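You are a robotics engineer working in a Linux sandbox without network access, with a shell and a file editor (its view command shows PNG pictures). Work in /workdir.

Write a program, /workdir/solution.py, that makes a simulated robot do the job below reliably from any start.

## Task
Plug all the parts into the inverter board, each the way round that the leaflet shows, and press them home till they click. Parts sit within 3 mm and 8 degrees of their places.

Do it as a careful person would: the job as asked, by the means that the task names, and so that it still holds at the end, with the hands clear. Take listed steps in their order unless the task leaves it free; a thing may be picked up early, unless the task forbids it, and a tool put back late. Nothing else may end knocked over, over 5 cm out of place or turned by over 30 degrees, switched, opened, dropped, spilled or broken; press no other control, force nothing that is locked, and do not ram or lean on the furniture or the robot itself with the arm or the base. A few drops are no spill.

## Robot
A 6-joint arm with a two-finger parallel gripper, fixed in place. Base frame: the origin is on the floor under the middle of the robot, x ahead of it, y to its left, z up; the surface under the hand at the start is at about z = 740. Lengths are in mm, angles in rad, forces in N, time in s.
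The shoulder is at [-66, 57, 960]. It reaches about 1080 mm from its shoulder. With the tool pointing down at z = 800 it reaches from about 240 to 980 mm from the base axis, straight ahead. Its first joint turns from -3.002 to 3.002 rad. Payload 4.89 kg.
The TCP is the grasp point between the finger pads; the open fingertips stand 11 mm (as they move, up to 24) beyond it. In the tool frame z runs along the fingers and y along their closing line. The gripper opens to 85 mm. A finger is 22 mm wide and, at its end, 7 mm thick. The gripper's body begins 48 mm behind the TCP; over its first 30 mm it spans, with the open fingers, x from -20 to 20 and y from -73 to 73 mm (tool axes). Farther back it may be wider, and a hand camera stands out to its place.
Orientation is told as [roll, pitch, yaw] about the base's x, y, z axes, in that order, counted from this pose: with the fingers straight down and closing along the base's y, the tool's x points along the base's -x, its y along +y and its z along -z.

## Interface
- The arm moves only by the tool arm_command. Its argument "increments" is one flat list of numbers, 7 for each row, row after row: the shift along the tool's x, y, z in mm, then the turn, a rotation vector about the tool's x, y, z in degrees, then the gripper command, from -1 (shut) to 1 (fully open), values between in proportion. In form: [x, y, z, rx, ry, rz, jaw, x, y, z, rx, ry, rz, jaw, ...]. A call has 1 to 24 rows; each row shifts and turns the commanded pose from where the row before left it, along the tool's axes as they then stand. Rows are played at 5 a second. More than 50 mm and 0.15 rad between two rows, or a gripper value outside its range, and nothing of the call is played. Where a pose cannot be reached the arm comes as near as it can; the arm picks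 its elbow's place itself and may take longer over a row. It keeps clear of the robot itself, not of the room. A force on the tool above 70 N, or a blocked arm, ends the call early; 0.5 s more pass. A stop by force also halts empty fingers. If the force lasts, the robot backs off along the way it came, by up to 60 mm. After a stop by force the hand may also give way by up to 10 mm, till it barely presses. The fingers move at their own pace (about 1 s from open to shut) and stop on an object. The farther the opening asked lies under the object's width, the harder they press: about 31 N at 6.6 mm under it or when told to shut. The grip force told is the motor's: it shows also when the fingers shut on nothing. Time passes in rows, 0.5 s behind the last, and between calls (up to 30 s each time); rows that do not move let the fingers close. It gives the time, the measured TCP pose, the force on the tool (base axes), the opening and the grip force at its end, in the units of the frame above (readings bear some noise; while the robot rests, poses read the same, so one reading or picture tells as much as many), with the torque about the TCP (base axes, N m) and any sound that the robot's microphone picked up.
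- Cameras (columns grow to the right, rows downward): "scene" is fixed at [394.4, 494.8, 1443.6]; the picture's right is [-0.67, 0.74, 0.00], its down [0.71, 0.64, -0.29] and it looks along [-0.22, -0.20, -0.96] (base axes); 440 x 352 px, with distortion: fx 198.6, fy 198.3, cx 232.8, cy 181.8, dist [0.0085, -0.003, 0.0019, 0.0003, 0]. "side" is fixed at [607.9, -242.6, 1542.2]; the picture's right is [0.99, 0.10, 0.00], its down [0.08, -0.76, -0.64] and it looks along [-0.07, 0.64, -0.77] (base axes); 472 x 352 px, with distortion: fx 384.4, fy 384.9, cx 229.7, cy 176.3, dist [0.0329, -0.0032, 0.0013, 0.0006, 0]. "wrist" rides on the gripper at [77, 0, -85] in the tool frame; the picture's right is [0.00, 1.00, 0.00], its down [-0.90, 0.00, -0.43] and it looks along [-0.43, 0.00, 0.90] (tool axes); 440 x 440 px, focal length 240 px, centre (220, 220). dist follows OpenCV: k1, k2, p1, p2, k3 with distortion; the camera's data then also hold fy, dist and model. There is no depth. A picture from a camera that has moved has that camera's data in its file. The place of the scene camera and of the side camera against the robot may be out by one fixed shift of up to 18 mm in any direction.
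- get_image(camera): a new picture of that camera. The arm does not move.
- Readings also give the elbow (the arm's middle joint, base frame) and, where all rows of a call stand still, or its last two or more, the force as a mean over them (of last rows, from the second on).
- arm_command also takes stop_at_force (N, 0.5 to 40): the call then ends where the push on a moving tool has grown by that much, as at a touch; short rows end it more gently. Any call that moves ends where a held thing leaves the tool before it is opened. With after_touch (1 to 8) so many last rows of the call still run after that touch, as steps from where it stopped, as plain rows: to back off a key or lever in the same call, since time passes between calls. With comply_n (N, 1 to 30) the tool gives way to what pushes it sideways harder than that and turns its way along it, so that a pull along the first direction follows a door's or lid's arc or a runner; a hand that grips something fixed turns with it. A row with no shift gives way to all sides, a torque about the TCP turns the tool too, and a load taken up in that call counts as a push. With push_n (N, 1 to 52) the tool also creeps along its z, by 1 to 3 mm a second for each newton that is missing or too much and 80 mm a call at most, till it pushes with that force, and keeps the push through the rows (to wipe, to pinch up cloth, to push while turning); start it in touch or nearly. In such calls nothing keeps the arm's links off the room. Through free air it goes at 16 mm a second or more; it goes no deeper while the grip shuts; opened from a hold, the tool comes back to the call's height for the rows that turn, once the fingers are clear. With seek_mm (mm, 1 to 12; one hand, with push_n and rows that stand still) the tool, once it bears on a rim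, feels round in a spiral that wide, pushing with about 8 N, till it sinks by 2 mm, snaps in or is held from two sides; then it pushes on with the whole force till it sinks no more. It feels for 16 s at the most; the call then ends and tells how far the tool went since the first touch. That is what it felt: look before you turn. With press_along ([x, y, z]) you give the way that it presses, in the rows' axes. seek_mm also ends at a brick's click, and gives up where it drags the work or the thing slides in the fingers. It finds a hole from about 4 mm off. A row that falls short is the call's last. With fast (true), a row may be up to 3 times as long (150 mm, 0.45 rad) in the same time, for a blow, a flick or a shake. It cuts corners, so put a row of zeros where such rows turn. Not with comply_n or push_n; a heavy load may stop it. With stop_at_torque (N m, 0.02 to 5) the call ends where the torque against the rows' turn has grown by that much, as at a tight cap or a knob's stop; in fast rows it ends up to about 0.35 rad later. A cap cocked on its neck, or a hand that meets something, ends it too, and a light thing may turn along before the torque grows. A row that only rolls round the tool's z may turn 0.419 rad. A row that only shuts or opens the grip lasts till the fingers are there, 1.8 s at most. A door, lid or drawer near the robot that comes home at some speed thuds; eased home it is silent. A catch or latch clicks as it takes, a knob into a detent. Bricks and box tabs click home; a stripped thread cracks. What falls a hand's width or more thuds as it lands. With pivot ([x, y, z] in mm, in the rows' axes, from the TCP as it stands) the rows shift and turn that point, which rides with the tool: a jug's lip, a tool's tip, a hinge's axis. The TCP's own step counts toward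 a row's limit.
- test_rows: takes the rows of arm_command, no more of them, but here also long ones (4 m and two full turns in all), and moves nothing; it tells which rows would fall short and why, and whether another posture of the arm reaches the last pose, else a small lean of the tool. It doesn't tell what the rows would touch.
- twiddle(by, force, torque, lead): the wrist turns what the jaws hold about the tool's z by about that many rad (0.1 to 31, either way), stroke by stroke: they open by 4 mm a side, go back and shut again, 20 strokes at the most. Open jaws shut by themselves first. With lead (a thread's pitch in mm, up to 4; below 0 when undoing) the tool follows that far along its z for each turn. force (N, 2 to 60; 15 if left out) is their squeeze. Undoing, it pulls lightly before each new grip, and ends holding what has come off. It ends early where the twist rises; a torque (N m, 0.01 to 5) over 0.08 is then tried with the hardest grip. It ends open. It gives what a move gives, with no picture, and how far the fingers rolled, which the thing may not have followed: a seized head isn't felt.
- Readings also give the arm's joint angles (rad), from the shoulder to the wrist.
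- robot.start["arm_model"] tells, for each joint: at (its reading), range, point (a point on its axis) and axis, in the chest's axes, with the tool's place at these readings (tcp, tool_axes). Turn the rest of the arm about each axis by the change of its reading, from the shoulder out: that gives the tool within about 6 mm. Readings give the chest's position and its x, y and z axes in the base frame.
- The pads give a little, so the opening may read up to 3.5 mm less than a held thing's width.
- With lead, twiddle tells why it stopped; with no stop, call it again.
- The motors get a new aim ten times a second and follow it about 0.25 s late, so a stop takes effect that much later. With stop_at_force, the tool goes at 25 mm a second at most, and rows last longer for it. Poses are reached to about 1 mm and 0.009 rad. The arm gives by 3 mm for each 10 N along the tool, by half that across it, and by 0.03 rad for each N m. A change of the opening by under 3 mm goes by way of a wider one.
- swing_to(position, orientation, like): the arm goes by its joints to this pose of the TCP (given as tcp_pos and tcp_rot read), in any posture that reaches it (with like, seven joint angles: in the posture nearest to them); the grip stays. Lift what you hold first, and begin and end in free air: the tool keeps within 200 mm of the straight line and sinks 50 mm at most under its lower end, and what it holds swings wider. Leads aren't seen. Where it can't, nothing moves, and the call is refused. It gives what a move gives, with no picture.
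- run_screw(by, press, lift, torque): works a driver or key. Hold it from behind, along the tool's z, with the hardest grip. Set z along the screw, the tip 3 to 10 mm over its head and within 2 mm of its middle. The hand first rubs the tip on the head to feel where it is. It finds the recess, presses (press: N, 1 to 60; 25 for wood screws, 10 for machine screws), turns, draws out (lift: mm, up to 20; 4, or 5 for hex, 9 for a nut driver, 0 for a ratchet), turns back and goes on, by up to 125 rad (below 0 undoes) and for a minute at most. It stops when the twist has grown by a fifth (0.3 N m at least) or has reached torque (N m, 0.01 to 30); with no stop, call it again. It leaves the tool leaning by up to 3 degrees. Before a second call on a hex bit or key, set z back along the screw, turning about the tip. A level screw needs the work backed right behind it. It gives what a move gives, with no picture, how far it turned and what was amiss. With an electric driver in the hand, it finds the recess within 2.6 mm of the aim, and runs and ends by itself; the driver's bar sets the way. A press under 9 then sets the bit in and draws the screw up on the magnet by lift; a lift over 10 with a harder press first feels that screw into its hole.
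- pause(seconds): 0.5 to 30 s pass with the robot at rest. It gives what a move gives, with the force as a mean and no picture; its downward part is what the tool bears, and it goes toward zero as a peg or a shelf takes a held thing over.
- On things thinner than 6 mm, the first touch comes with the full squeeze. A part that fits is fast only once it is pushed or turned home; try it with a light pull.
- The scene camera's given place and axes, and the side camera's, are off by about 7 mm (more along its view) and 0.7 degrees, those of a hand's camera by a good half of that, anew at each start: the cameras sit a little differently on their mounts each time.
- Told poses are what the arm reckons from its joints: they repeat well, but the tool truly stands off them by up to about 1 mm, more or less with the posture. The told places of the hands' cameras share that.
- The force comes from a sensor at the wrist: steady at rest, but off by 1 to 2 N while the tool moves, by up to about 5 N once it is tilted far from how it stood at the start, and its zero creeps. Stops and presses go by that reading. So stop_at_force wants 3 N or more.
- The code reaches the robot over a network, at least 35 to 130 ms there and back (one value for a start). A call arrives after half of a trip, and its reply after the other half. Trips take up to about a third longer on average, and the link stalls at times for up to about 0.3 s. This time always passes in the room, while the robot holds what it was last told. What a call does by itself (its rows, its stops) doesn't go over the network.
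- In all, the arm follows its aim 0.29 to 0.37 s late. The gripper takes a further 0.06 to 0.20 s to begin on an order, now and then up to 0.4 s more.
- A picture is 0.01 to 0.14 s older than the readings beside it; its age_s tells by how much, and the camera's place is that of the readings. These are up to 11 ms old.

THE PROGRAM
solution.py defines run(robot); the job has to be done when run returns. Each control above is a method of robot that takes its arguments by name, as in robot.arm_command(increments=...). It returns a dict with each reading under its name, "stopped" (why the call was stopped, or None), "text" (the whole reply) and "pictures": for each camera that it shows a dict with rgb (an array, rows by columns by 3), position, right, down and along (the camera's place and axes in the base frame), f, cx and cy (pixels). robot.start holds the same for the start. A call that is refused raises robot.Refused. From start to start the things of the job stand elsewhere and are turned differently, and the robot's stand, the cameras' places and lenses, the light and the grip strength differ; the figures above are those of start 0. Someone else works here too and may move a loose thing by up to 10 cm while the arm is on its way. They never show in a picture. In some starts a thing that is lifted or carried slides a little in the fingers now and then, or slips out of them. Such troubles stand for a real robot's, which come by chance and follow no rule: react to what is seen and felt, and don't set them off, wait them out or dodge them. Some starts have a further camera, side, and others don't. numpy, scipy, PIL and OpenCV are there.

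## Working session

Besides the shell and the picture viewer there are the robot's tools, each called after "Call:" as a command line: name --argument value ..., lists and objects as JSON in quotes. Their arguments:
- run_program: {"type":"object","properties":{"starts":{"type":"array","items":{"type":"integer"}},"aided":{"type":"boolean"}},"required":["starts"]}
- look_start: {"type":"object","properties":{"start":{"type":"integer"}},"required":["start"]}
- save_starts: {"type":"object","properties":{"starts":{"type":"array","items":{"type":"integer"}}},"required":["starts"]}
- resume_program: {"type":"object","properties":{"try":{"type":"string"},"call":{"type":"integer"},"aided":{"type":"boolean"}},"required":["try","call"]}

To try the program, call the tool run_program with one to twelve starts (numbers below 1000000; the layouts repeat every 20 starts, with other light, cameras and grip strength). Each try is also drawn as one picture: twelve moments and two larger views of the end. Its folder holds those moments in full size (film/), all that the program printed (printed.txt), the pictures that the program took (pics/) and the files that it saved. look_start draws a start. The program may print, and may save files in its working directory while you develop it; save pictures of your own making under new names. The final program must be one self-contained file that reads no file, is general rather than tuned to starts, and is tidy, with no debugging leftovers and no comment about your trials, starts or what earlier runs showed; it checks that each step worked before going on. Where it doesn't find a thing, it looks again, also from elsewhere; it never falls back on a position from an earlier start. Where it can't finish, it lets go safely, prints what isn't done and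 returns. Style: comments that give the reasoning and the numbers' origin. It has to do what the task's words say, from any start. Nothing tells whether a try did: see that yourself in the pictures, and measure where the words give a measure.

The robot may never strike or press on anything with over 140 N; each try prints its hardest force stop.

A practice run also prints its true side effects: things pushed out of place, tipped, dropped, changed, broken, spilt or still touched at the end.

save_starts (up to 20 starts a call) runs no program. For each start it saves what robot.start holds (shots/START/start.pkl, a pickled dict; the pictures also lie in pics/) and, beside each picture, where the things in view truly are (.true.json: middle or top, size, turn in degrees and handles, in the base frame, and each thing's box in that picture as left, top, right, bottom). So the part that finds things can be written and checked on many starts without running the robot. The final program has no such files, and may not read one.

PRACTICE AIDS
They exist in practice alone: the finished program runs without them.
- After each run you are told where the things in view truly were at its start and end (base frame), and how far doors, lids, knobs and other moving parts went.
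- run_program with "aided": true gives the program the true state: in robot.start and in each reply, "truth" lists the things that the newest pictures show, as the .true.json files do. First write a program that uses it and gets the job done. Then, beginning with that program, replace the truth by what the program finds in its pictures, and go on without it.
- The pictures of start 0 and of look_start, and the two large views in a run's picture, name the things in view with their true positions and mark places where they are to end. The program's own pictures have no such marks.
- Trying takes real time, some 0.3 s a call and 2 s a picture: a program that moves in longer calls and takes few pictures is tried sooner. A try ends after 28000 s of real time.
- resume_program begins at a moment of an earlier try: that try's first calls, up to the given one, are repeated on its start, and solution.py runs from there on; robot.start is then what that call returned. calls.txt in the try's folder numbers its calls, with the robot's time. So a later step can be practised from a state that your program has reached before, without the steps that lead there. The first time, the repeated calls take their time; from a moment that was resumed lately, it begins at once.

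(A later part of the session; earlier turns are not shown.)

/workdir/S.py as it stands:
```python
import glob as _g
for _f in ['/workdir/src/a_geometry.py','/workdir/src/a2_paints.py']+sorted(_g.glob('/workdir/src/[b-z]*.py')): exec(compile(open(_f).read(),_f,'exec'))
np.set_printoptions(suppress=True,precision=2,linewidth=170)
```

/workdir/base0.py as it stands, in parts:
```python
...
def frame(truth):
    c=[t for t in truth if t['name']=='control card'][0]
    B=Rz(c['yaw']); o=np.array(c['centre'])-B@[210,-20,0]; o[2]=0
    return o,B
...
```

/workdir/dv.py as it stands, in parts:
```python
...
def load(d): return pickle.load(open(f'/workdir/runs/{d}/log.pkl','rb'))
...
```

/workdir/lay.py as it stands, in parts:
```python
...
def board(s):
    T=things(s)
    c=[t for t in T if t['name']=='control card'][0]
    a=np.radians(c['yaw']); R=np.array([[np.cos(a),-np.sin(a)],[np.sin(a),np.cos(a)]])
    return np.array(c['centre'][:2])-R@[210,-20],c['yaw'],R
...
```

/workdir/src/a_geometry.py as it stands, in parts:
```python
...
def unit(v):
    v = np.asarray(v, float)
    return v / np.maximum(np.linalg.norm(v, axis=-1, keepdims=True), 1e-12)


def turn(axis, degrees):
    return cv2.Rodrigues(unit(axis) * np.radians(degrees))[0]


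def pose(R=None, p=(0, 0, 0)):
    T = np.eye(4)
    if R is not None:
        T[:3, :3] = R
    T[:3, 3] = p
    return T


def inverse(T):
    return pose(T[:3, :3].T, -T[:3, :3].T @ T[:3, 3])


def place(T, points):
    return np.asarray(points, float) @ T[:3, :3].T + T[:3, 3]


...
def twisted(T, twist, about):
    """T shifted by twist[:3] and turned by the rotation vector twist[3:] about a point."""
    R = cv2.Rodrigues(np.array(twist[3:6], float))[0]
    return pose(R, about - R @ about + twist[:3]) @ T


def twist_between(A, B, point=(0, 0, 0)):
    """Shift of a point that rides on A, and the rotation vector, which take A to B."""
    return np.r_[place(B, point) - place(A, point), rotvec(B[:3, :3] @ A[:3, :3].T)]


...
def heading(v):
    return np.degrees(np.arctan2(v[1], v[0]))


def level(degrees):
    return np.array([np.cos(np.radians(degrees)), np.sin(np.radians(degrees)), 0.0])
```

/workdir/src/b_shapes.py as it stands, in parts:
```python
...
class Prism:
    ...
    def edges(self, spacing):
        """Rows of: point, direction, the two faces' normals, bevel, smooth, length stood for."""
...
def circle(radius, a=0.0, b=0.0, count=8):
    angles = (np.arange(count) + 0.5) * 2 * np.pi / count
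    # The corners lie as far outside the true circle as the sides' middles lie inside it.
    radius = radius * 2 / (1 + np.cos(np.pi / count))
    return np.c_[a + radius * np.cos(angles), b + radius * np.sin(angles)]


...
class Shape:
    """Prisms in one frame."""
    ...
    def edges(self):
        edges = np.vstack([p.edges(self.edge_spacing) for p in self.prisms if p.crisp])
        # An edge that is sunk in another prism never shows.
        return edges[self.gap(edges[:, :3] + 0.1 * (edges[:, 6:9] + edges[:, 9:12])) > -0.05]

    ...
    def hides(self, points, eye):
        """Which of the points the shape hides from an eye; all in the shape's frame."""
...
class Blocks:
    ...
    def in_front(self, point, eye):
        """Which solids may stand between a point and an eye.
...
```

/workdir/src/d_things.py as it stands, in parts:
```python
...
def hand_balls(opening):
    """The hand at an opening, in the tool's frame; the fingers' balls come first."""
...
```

```bash
cd /workdir && cat > src/a2_paints.py <<'EOF'

# ======================================================================================
# Paints
# ======================================================================================

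# Hue and its leeway (degrees), range of saturation and range of brightness of each paint, as
# measured in pictures that are balanced so that the grey mat reads 150, 150, 150.
PAINTS = {
    "mat": (0, 180, (0, 0.04), (70, 225)),
    "table": (141, 10, (0.1, 0.18), (75, 230)),
    "pcb": (141, 9, (0.15, 0.7), (45, 170)),
    "black": (0, 180, (0, 0.1), (0, 80)),
    "grey": (0, 180, (0, 0.08), (25, 190)),
    "white": (0, 180, (0, 0.13), (90, 500)),
    "metal": (0, 180, (0, 0.2), (65, 500)),
    "navy": (-140, 18, (0.2, 0.6), (22, 120)),
    "blue": (-144, 5, (0.45, 0.72), (55, 250)),
    "yellow": (47, 4, (0.5, 0.85), (90, 330)),
    "copper": (38, 9, (0.45, 0.85), (45, 200)),
    "orange": (22, 4, (0.5, 0.8), (65, 320)),
    "green": (123, 5, (0.33, 0.62), (40, 220)),
    "purple": (-91, 9, (0.25, 0.75), (28, 125)),
    "red": (0, 6, (0.42, 0.95), (30, 135)),
}
# "any" is for print, holes and other patches that are of no one colour.
PAINT = {name: index for index, name in enumerate([*PAINTS, "any"])}


def likeness_to_paints(rgb):
    """For each paint, how well each pixel fits it, from 0 to 1. Grain is about 2.5 levels."""
    red, green, blue = cv2.split(rgb)
    value = np.maximum(np.maximum(red, green), blue)
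    chroma, hue = cv2.cartToPolar(red - (green + blue) / 2, 0.866 * (green - blue), angleInDegrees=True)
    maps = np.zeros((len(PAINT), *value.shape), np.float32)
    for index, (middle, leeway, saturation, brightness) in enumerate(PAINTS.values()):
        off_hue = np.maximum(np.abs((hue - middle + 180) % 360 - 180) - leeway, 0) * (np.pi / 180)
        off_chroma = chroma - np.clip(chroma, saturation[0] * value, saturation[1] * value)
        off_value = value - np.clip(value, *brightness)
        maps[index] = np.exp(-0.5 * ((off_hue * chroma / (2 + 0.05 * chroma)) ** 2 +
                                     (off_chroma / (1.5 + 0.025 * value)) ** 2 +
                                     (off_value / (3 + 0.1 * value)) ** 2))
    return maps
EOF
cat > src/e_pictures.py <<'EOF'

# ======================================================================================
# Pictures of the wrist camera
# ======================================================================================

FAINT_STEP = 5.0  # a step in tone that just stands out of the grain


class Calibration:
    """The board's pose in the base's frame, and how the wrist camera differs from what is told."""

    def __init__(self):
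        self.board, self.mount_error, self.gain = pose(), pose(), np.ones(3, np.float32)


class View:
    """A picture and the place it was taken from, in the board's frame."""

    def __init__(self, picture, opening, calibration):
        axes = np.array([picture["right"], picture["down"], picture["along"]]).T
        self.told = pose(Rotation.from_matrix(axes).as_matrix(), picture["position"])
        self.rgb, self.f = picture["rgb"], picture["f"]
        self.centre = np.array([picture["cx"], picture["cy"]]) - 0.5  # pixels count from their middles
        self.size = np.array(self.rgb.shape[1::-1])
        self.opening, self.calibration = opening, calibration
        self.settle()

    def settle(self):
        """Takes up the calibration as it now stands."""
        told = inverse(self.calibration.board) @ self.told
        camera = told @ self.calibration.mount_error
        self.tool, self.eye, self.axes = told @ inverse(MOUNT), camera[:3, 3], camera[:3, :3].T
        self.hand = np.zeros(self.rgb.shape[:2], np.uint8)
        hand = hand_balls(round(self.opening))
        local = self.local(place(self.tool, hand[:, :3]))
        for (x, y, depth), radius in zip(local, hand[:, 3]):
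            if depth > radius + 12:
                middle = np.round(self.centre + self.f * np.array([x, y]) / depth).astype(int)
                cv2.circle(self.hand, middle.tolist(), int(self.f * (radius + 2.5) / depth), 1, -1)

    def local(self, points):
        return (points - self.eye) @ self.axes.T

    def project(self, points):
        local = self.local(points)
        return self.centre + self.f * local[..., :2] / np.maximum(local[..., 2:], 1)

    def pixel_rate(self, points):
        """How the pixels of points move as the points do."""
        local = self.local(points)
        slant = (local[:, :2] / local[:, 2:])[:, :, None]
        return self.f / local[:, 2, None, None] * (self.axes[None, :2] - slant * self.axes[2])

    def shows(self, points, past_hand=True):
        """Which points lie in the picture (and, with past_hand, clear of the hand)."""
        pixels = np.round(self.project(points)).astype(int)
        inside = (self.local(points)[:, 2] > 30) & ((pixels > 4) & (pixels < self.size - 5)).all(1)
        if past_hand:
            inside[inside] = self.hand[pixels[inside, 1], pixels[inside, 0]] == 0
        return inside

    def scale_at(self, point):
        """Pixels per mm."""
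        return self.f / max(self.local(point)[2], 30)

    @functools.cached_property
    def tones(self):
        return to_tones(self.rgb)

    @functools.cached_property
    def plain_tones(self):
        """Without thin bright lines, such as the print round the sockets."""
        return to_tones(cv2.morphologyEx(self.rgb, cv2.MORPH_OPEN, np.ones((3, 3), np.uint8)))

    @functools.cached_property
    def likeness(self):
        balanced = self.rgb.astype(np.float32) * self.calibration.gain
        return (likeness_to_paints(cv2.GaussianBlur(balanced, (0, 0), 0.6)) * 255).astype(np.uint8)

    def silhouettes(self, blocks, grown):
        """The outline in the picture of each solid, grown by so many mm; None if out of sight."""
        corners = blocks.middles[:, None] + (CUBE * (blocks.halves[:, None] + grown)) @ blocks.axes
        local = self.local(corners)
        for points in local:
            ahead = points[:, 2] > 20
            if not ahead.all():
                # Cut off what lies behind the camera.
                a, b = points[ahead][:, None], points[~ahead][None]
                cuts = a + (b - a) * ((a[..., 2:] - 20) / (a[..., 2:] - b[..., 2:]))
                points = np.vstack([points[ahead], cuts.reshape(-1, 3)])
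            pixels = self.centre + self.f * points[:, :2] / points[:, 2:]
            if ahead.any() and (pixels.max(0) > 0).all() and (pixels.min(0) < self.size).all():
                yield cv2.convexHull(np.round(pixels).astype(np.int32))
            else:
                yield None


def to_tones(rgb):
    """Square roots, so that the grain is alike in light and shade."""
    return cv2.GaussianBlur(np.sqrt(rgb.astype(np.float32) + 8) * 16, (0, 0), 0.6)


def sample(image, pixels, border=cv2.BORDER_REPLICATE):
    """Bilinear look-up of an image at an array (rows, columns, 2) of pixel positions."""
    return cv2.remap(image, pixels.astype(np.float32), None, cv2.INTER_LINEAR, borderMode=border)


class Evidence:
    """What a view says for and against each paint, where the known things don't account for it.

    It covers a window round a point, or the whole picture. Where a known thing or the hand may
    stand before the point, it says nothing. With held, the hand is behind the point instead.
    """

    def __init__(self, view, known, point=None, radius=60, held=False):
        self.view, self.held = view, held
        low, high = np.zeros(2, int), view.size
        if point is not None:
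            reach = 1.4 * radius * view.scale_at(point)
            low = np.clip(view.project(point) - reach, 0, view.size - 3).astype(int)
            high = np.clip(view.project(point) + reach, low + 3, view.size).astype(int)
        window = np.s_[low[1]:high[1], low[0]:high[0]]
        self.low, self.size = low, high - low
        hand = view.hand[window] > 0
        expected = np.where(hand, 1 << PAINT["black"] | 1 << PAINT["grey"], 0).astype(np.int32)
        covered = (hand & (not held)).astype(np.uint8)
        before = known.in_front(point, view.eye) if point is not None else np.zeros(len(known.paints))
        for outline, paints, is_before in zip(view.silhouettes(known, 1.2), known.paints, before):
            if outline is not None:
                inside = cv2.fillConvexPoly(np.zeros_like(covered), outline - low, 1)
                expected[inside > 0] |= paints
                if is_before:
                    covered |= inside
        likeness = view.likeness[:, window[0], window[1]]
        explained = np.zeros_like(covered)
        for index in range(len(PAINTS)):
            explained = np.maximum(explained, likeness[index] * (expected >> index & 1).astype(np.uint8))
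        self.open = covered == 0
        self.open[[0, -1]] = self.open[:, [0, -1]] = False
        # A pixel that fits nothing counts a little against a paint.
        self.gain = (likeness.astype(np.float32) - np.maximum(explained, 40)) * (self.open / np.float32(255))
        self.gain[PAINT["any"]] = 0
        self.likeness = likeness

    def look_up(self, shape, poses, spacing):
        """For each pose and point of the shape's skin: index into the maps, and area seen (px)."""
        skin, seen = shape.skin(spacing)
        view = self.view
        axes = (view.axes @ poses[:, :3, :3]).astype(np.float32)
        origins = view.local(poses[:, :3, 3]).astype(np.float32)
        local = axes @ skin[:, :3].T + origins[:, :, None]
        scale = np.float32(view.f) / np.maximum(local[:, 2], 20)
        offset = view.centre - self.low + 0.5
        column = np.clip(local[:, 0] * scale + np.float32(offset[0]), 0, self.size[0] - 1).astype(int)
        row = np.clip(local[:, 1] * scale + np.float32(offset[1]), 0, self.size[1] - 1).astype(int)
        toward = unit(-np.einsum("nji,nj->ni", axes, origins) - shape.middle).astype(np.float32)
        area = np.maximum(toward @ skin[:, 3:6].T, 0) * seen[(toward @ DIRECTIONS.T).argmax(1)]
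        area *= skin[:, 6] * scale * scale
        return (skin[:, 7].astype(int) * self.size[1] + row) * self.size[0] + column, area

    def score(self, shape, poses, spacing):
        """For each pose: the pixels that speak for it, less those that speak against it."""
        index, area = self.look_up(shape, poses, spacing)
        return (self.gain.ravel()[index] * area).sum(1)

    def tally(self, shape, T):
        """Pixels of the shape at T that are in sight, that fit their paint, and their score."""
        index, area = self.look_up(shape, T[None], 2.0)
        area = area * self.open.ravel()[index % self.open.size] * (index < PAINT["any"] * self.open.size)
        return np.array([area.sum(), (area * self.likeness.ravel()[index]).sum() / 255,
                         (area * self.gain.ravel()[index]).sum()])

    def shows(self, points):
        pixels = np.clip(np.round(self.view.project(points)) - self.low, 0, self.size - 1).astype(int)
        return self.view.shows(points, past_hand=False) & self.open[pixels[:, 1], pixels[:, 0]]


def visible_edges(view, shape, T, shows):
    """The edge points of a shape at T that a view shows: places, directions, lengths stood for."""
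    e = shape.edges
    eye = place(inverse(T), view.eye)
    ray = unit(eye - e[:, :3])
    front1, front2 = (e[:, 6:9] * ray).sum(1), (e[:, 9:12] * ray).sum(1)
    outline = (front1 > 0) != (front2 > 0)
    # A crease beside a face seen almost edge-on merges with that face's other edge.
    crease = (np.minimum(front1, front2) > 0.15) & (e[:, 13] == 0)
    e, ray, outline = (a[outline | crease] for a in (e, ray, outline))
    # A rounded edge is seen where the line of sight grazes it; a rounded crease at its middle.
    both = e[:, 6:9] + e[:, 9:12]
    graze = unit(np.cross(e[:, 3:6], ray))
    graze *= np.sign((graze * both).sum(1))[:, None]
    bulge = np.where(outline[:, None], graze, unit(both))
    inward = both / (1 + (e[:, 6:9] * e[:, 9:12]).sum(1))[:, None]
    points = place(T, e[:, :3] + e[:, 12:13] * (bulge - inward))
    seen = shows(points) & ~shape.hides(e[:, :3] + 0.25 * bulge + 0.3 * ray, eye)
    return points[seen], e[seen, 3:6] @ T[:3, :3].T, e[seen, 14]


def find_edges(view, tones, points, directions, reach):
    """Looks across each predicted edge, up to reach pixels, for the step in colour.

    Returns how a shift of each point moves its edge in the picture (px per mm), how far off
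    the step lies (px), and how clear it is (0 to 1).
    """
    pixels, rate = view.project(points), view.pixel_rate(points)
    along = unit(np.einsum("nij,nj->ni", rate, directions))
    across = along[:, ::-1] * [1, -1]
    offsets = np.arange(-reach - 1, reach + 1.01, 0.5)
    line = pixels[:, None] + offsets[:, None] * across[:, None]
    profile = sum(sample(tones, line + s * along[:, None]) for s in (-1.2, 0, 1.2)) / 3
    step = np.linalg.norm(profile[:, 2:] - profile[:, :-2], axis=2)
    middle, offsets = step[:, 1:-1], offsets[2:-2]
    peak = (middle >= step[:, :-2]) & (middle > step[:, 2:])
    clear = middle ** 2 / (middle ** 2 + FAINT_STEP ** 2)
    merit = peak * clear * middle ** 0.25 * np.exp(-0.5 * (offsets / (0.75 * reach)) ** 2)
    best, rows = merit.argmax(1), np.arange(len(points))
    left, top, right = (step[rows, best + k] for k in range(3))
    fraction = 0.5 * (left - right) / np.minimum(left - 2 * top + right, -1e-6)
    off = offsets[best] + 0.5 * np.clip(fraction, -0.5, 0.5)
    return np.einsum("ni,nij->nj", across, rate), off, (peak * clear)[rows, best]
EOF
cat > src/f_board.py <<'EOF'

# ======================================================================================
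# Finding the board, and calibrating the wrist camera on it
# ======================================================================================

TABLE_HEIGHT = 740.0


def rough_features(rgb, valid, pixel):
    """Darkness and greenness against the surroundings, which light and colour cast leave alone."""
    logs = np.log(rgb.astype(np.float32) + 12)
    raw = np.dstack([-logs.mean(2), 4 * (logs[..., 1] - logs[..., 0])]) * valid[..., None]
    around = cv2.GaussianBlur(raw, (0, 0), 110 / pixel)
    around /= cv2.GaussianBlur(valid, (0, 0), 110 / pixel)[..., None] + 1e-3
    return np.clip(cv2.GaussianBlur(raw - around * valid[..., None], (0, 0), 1), -0.7, 0.7)


def from_above(picture, middle, half, pixel):
    """The features of a picture of any camera, as seen straight down on the mat's level."""
    steps = np.arange(-round(half / pixel), round(half / pixel) + 1) * pixel
    x, y = np.meshgrid(middle[0] + steps, middle[1] + steps)
    points = np.dstack([x, y, np.full(x.shape, TABLE_HEIGHT + 20)]) - picture["position"]
    local = points @ np.array([picture["right"], picture["down"], picture["along"]]).T
    slant = local[..., :2] / np.maximum(local[..., 2:], 1)
    # The fixed cameras' distortion stays under two pixels, which does not matter here.
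    pixels = slant * picture["f"] + (picture["cx"], picture["cy"])
    clear = np.ones(picture["rgb"].shape[:2], np.float32)
    if "dist" not in picture:
        clear -= View(picture, FULL_OPENING, Calibration()).hand
    valid = (sample(clear, pixels, cv2.BORDER_CONSTANT) > 0.99).astype(np.float32)
    return rough_features(sample(picture["rgb"], pixels), valid, pixel)


def board_template(pixel):
    """The features of the mat with the board and the nests, centred on the board."""
    count = round(700 / pixel)
    x, y = np.meshgrid(*[np.arange(-count, count + 1) * pixel] * 2)
    rgb = np.full((*x.shape, 3), (125, 150, 135), np.float32)
    colours = {"mat": (150, 150, 150), "pcb": (50, 90, 65), "black": (45, 45, 45)}
    for prism in MAT_SHAPE.solids[:1] + BOARD.solids:
        if prism.paint in colours:
            low, high = prism.outline.min(0), prism.outline.max(0)
            rgb[(x > low[0]) & (x < high[0]) & (y > low[1]) & (y < high[1])] = colours[prism.paint]
    features = rough_features(rgb, np.ones(x.shape, np.float32), pixel)
    left, right, front, back = (count + round(edge / pixel) for edge in (-440, 440, -165, 250))
    return features[front:back, left:right], (count - left, count - front)


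def board_roughly(pictures, middle, half, pixel, headings):
    """The board's likeliest pose in a square about a point, and how well it matches (up to 1)."""
    seen = sum(from_above(picture, middle, half, pixel) for picture in pictures)
    template, origin = board_template(pixel)
    centre, best = (len(seen) - 1) / 2, (-1.0, pose())
    for degrees in headings:
        turned = cv2.warpAffine(seen, cv2.getRotationMatrix2D((centre, centre), degrees, 1), seen.shape[:2])
        # A floor under the contrast keeps blank stretches from matching by chance.
        energy = cv2.matchTemplate((turned ** 2).sum(2), np.ones(template.shape[:2], np.float32), cv2.TM_CCORR)
        own = (template ** 2).sum()
        match = cv2.matchTemplate(turned, template, cv2.TM_CCORR) / np.sqrt(own * np.maximum(energy, 0.3 * own))
        _, peak, _, corner = cv2.minMaxLoc(match)
        if peak > best[0]:
            R = turn(Z, degrees)
            offset = R @ np.r_[(np.add(corner, origin) - centre) * pixel, 0]
            best = peak, pose(R, offset + (middle[0], middle[1], TABLE_HEIGHT + MAT_THICKNESS))
    return best[1], best[0]


def upper_edges():
    """The board's and the nests' top edges; the lower ones drown in shadows and print."""
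    shape = Shape(BOARD.prisms, 4.0)
    shape.edges = shape.edges[shape.edges[:, 11] > 0.5]
    return shape


BOARD_EDGES = upper_edges()


def calibrate(views, calibration, reaches):
    """Fits the board's pose and the camera's mount to the views; tells the share of edges met.

    What is known beforehand: the table is level, and the mount is out by a few mm and about
    half a degree. Turned and tilted views tell the mount's error from the board's.
    """
    firmness = np.r_[[1e-3] * 3, [2e4] * 2, 10, [0.02] * 3, [3e3] * 3]
    for reach in reaches:
        normal, pull, met, count = np.diag(firmness), np.zeros(12), 0, 1
        pull[3:5] = firmness[3:5] * np.cross(Z, calibration.board[2, :3])[:2]
        pull[6:] = -firmness[6:] * twist_between(pose(), calibration.mount_error)
        for view in views:
            points, directions, _ = visible_edges(view, BOARD_EDGES, pose(), view.shows)
            if len(points) < 10:
                continue
            rate, off, clear = find_edges(view, view.plain_tones, points, directions, reach)
            own_rate = rate @ view.axes.T
            slopes = np.c_[rate, np.cross(points, rate), -own_rate, -np.cross(view.local(points), own_rate)]
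            weights = clear / (1 + (off / (0.25 * reach)) ** 2) ** 2
            normal += slopes.T @ (slopes * weights[:, None])
            pull += slopes.T @ (weights * off)
            met, count = met + ((np.abs(off) < 0.7) & (clear > 0.5)).sum(), count + len(off)
        step = np.linalg.solve(normal, pull)
        calibration.board = calibration.board @ twisted(pose(), step[:6], np.zeros(3))
        calibration.mount_error = calibration.mount_error @ twisted(pose(), step[6:], np.zeros(3))
        for view in views:
            view.settle()
    return met / count


def balance_colours(views, calibration):
    """Sets the gains that make the mat read 150, 150, 150."""
    points = np.array([(x, y, 0.0) for x in range(-380, 380, 9) for y in range(-105, 240, 9)
                       if abs(x) > 170 or y > 130])
    colours = []
    for view in views:
        pixels = np.round(view.project(points[view.shows(points)])).astype(int)
        colours.append(view.rgb[pixels[:, 1], pixels[:, 0]])
    colours = np.vstack(colours) + 0.5
    brightness = colours.mean(1)
    lit = colours[brightness > np.percentile(brightness, 25)]
    tint = np.median(lit / lit.mean(1, keepdims=True), axis=0)
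    calibration.gain = (150 / np.median(brightness) / tint).astype(np.float32)
EOF
cat > test_rough.py <<'EOF'
from S import *
import pickle,lay,time
for s in range(20):
    d=pickle.load(open(f'shots/{s}/start.pkl','rb')); o,y,R=lay.board(s); out=''
    for cams in (('scene','side','wrist'),('scene','wrist'),('scene',)):
        t=time.time(); T,m=board_roughly([d['pictures'][c] for c in cams],(200,0),1300,10,range(0,360,5))
        out+=f' | {(T[:2,3]-o).round()} {(heading(T[:3,0])-y+180)%360-180:.0f} {m:.2f} {time.time()-t:.1f}s'
    print(s,out)
EOF
export OMP_NUM_THREADS=1; python3 test_rough.py
```

```text
0  | [3. 1.] 0 0.84 0.5s | [3. 1.] 0 0.82 0.5s | [10. -6.] 0 0.88 0.5s
1  | [-12.   1.] 0 0.79 0.5s | [-12.   1.] 0 0.77 0.5s | [-12. -13.] 0 0.85 0.5s
2  | [ 9. -7.] 0 0.85 0.5s | [  2. -14.] 0 0.85 0.5s | [  2. -28.] 0 0.86 0.5s
3  | [10. 10.] 0 0.82 0.5s | [10. 10.] 0 0.81 0.5s | [10. 20.] 0 0.77 0.5s
4  | [  0. -10.] 0 0.84 0.5s | [  0. -10.] 0 0.80 0.5s | [  0. -20.] 0 0.80 0.5s
5  | [-10.  10.] 0 0.72 0.5s | [-2. 31.] 5 0.61 0.5s | [-3. 84.] -5 0.66 0.5s
6  | [24. -7.] 0 0.84 0.5s | [10. -7.] 0 0.80 0.5s | [24. -7.] 0 0.81 0.5s
7  | [10. 10.] 0 0.86 0.5s | [10. 10.] 0 0.84 0.5s | [20. 10.] 0 0.88 0.5s
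8  | [2. 0.] 0 0.74 0.5s | [21.  7.] 5 0.67 0.5s | [29. 29.] -10 0.65 0.5s
9  | [ 20. -10.] 0 0.82 0.5s | [ 20. -10.] 0 0.75 0.5s | [ 37. -25.] 5 0.67 0.5s
10  | [16.  0.] 0 0.79 0.5s | [2. 0.] 0 0.78 0.5s | [2. 0.] 0 0.81 0.5s
11  | [23.  8.] 0 0.85 0.5s | [16.  1.] 0 0.83 0.5s | [31.  1.] 0 0.88 0.5s
12  | [-5.  7.] 0 0.84 0.5s | [-5.  7.] 0 0.83 0.5s | [-12.   0.] 0 0.87 0.5s
13  | [-5. -7.] 0 0.81 0.5s | [ 9. -7.] 0 0.79 0.5s | [ 9. -7.] 0 0.84 0.5s
14  | [21. -0.] 0 0.80 0.5s | [11. -0.] 0 0.81 0.5s | [ 21. -10.] 0 0.80 0.5s
15  | [ 9. -7.] 0 0.86 0.5s | [ 9. -7.] 0 0.85 0.5s | [ 16. -14.] 0 0.84 0.5s
16  | [10. 10.] 0 0.87 0.5s | [10. 10.] 0 0.85 0.5s | [20. 10.] 0 0.88 0.5s
17  | [10. 10.] 0 0.83 0.5s | [10. 10.] 0 0.82 0.5s | [20. 20.] 0 0.86 0.5s
18  | [11. -0.] 0 0.78 0.5s | [11. -0.] 0 0.76 0.5s | [11. -0.] 0 0.81 0.5s
19  | [2. 0.] 0 0.83 0.5s | [2. 0.] 0 0.83 0.5s | [ 2. 14.] 0 0.80 0.5s
```

```bash
cd /workdir && ls -la . src && cat build.py S.py
```

```text
.:
total 168
drwxr-xr-x 10 agent agent 4096 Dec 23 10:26 .
drwxr-xr-x 22 root  root  4096 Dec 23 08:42 ..
-rw-r--r--  1 agent agent  232 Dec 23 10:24 S.py
drwxr-xr-x  2 agent agent 4096 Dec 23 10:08 __pycache__
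-rw-r--r--  1 agent agent 3119 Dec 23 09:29 base0.py
-rw-r--r--  1 agent agent 2605 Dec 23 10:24 base1.py
-rw-r--r--  1 agent agent 3176 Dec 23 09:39 board.pkl
-rw-r--r--  1 agent agent 6185 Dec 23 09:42 board2.pkl
-rw-r--r--  1 agent agent 6185 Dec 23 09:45 board3.pkl
-rw-r--r--  1 agent agent  235 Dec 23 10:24 build.py
-rw-r--r--  1 agent agent 2770 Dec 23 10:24 colours.py
-rw-r--r--  1 agent agent 4399 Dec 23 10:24 devlib.py
-rw-r--r--  1 agent agent  655 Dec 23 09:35 dv.py
-rw-r--r--  1 agent agent 4398 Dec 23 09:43 fitboard.py
-rw-r--r--  1 agent agent 1345 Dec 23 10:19 fitleaf.py
-rw-r--r--  1 agent agent 5662 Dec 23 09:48 fitparts.py
-rw-r--r--  1 agent agent 1052 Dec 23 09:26 lay.py
-rw-r--r--  1 agent agent 5615 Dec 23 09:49 parts.pkl
drwxr-xr-x  2 agent agent 4096 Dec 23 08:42 pics
-rw-r--r--  1 agent agent  721 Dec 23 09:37 rect.py
-rw-r--r--  1 agent agent  488 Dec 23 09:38 rect2.py
-rw-r--r--  1 agent agent 1219 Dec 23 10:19 rect3.py
drwxr-xr-x 13 agent agent 4096 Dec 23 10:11 runs
-rw-r--r--  1 agent agent  352 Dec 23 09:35 sh.py
drwxr-xr-x 22 agent agent 4096 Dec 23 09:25 shots
-rw-r--r--  1 agent agent 4948 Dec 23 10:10 solution.py
drwxr-xr-x  2 agent agent 4096 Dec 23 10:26 src
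drwxr-xr-x  2 agent agent 4096 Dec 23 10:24 src_old
drwxr-xr-x  3 agent agent 4096 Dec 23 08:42 start0
-rw-r--r--  1 agent agent 1189 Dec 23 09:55 t1.py
-rw-r--r--  1 agent agent 2347 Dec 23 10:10 t2.py
-rw-r--r--  1 agent agent  445 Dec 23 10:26 test_rough.py
drwxr-xr-x  2 agent agent 4096 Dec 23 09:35 v
-rw-r--r--  1 agent agent  645 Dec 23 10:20 zoom.py

src:
total 64
drwxr-xr-x  2 agent agent  4096 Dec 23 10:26 .
drwxr-xr-x 10 agent agent  4096 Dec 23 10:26 ..
-rw-r--r--  1 agent agent  2183 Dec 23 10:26 a2_paints.py
-rw-r--r--  1 agent agent  2066 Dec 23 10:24 a_geometry.py
-rw-r--r--  1 agent agent 11448 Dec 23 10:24 b_shapes.py
-rw-r--r--  1 agent agent  2735 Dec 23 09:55 c_kinematics.py
-rw-r--r--  1 agent agent 11637 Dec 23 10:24 d_things.py
-rw-r--r--  1 agent agent 11329 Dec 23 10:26 e_pictures.py
-rw-r--r--  1 agent agent  6350 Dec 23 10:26 f_board.py
import glob,sys
src=''.join(open(f).read() for f in ['src/a_geometry.py','src/a2_paints.py']+[f for f in sorted(glob.glob('src/[b-z]*.py'))])
extra=''.join(open(f).read() for f in sys.argv[1:])
open('solution.py','w').write(src+extra)
import glob as _g
for _f in ['/workdir/src/a_geometry.py','/workdir/src/a2_paints.py']+sorted(_g.glob('/workdir/src/[b-z]*.py')): exec(compile(open(_f).read(),_f,'exec'))
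np.set_printoptions(suppress=True,precision=2,linewidth=170)
```

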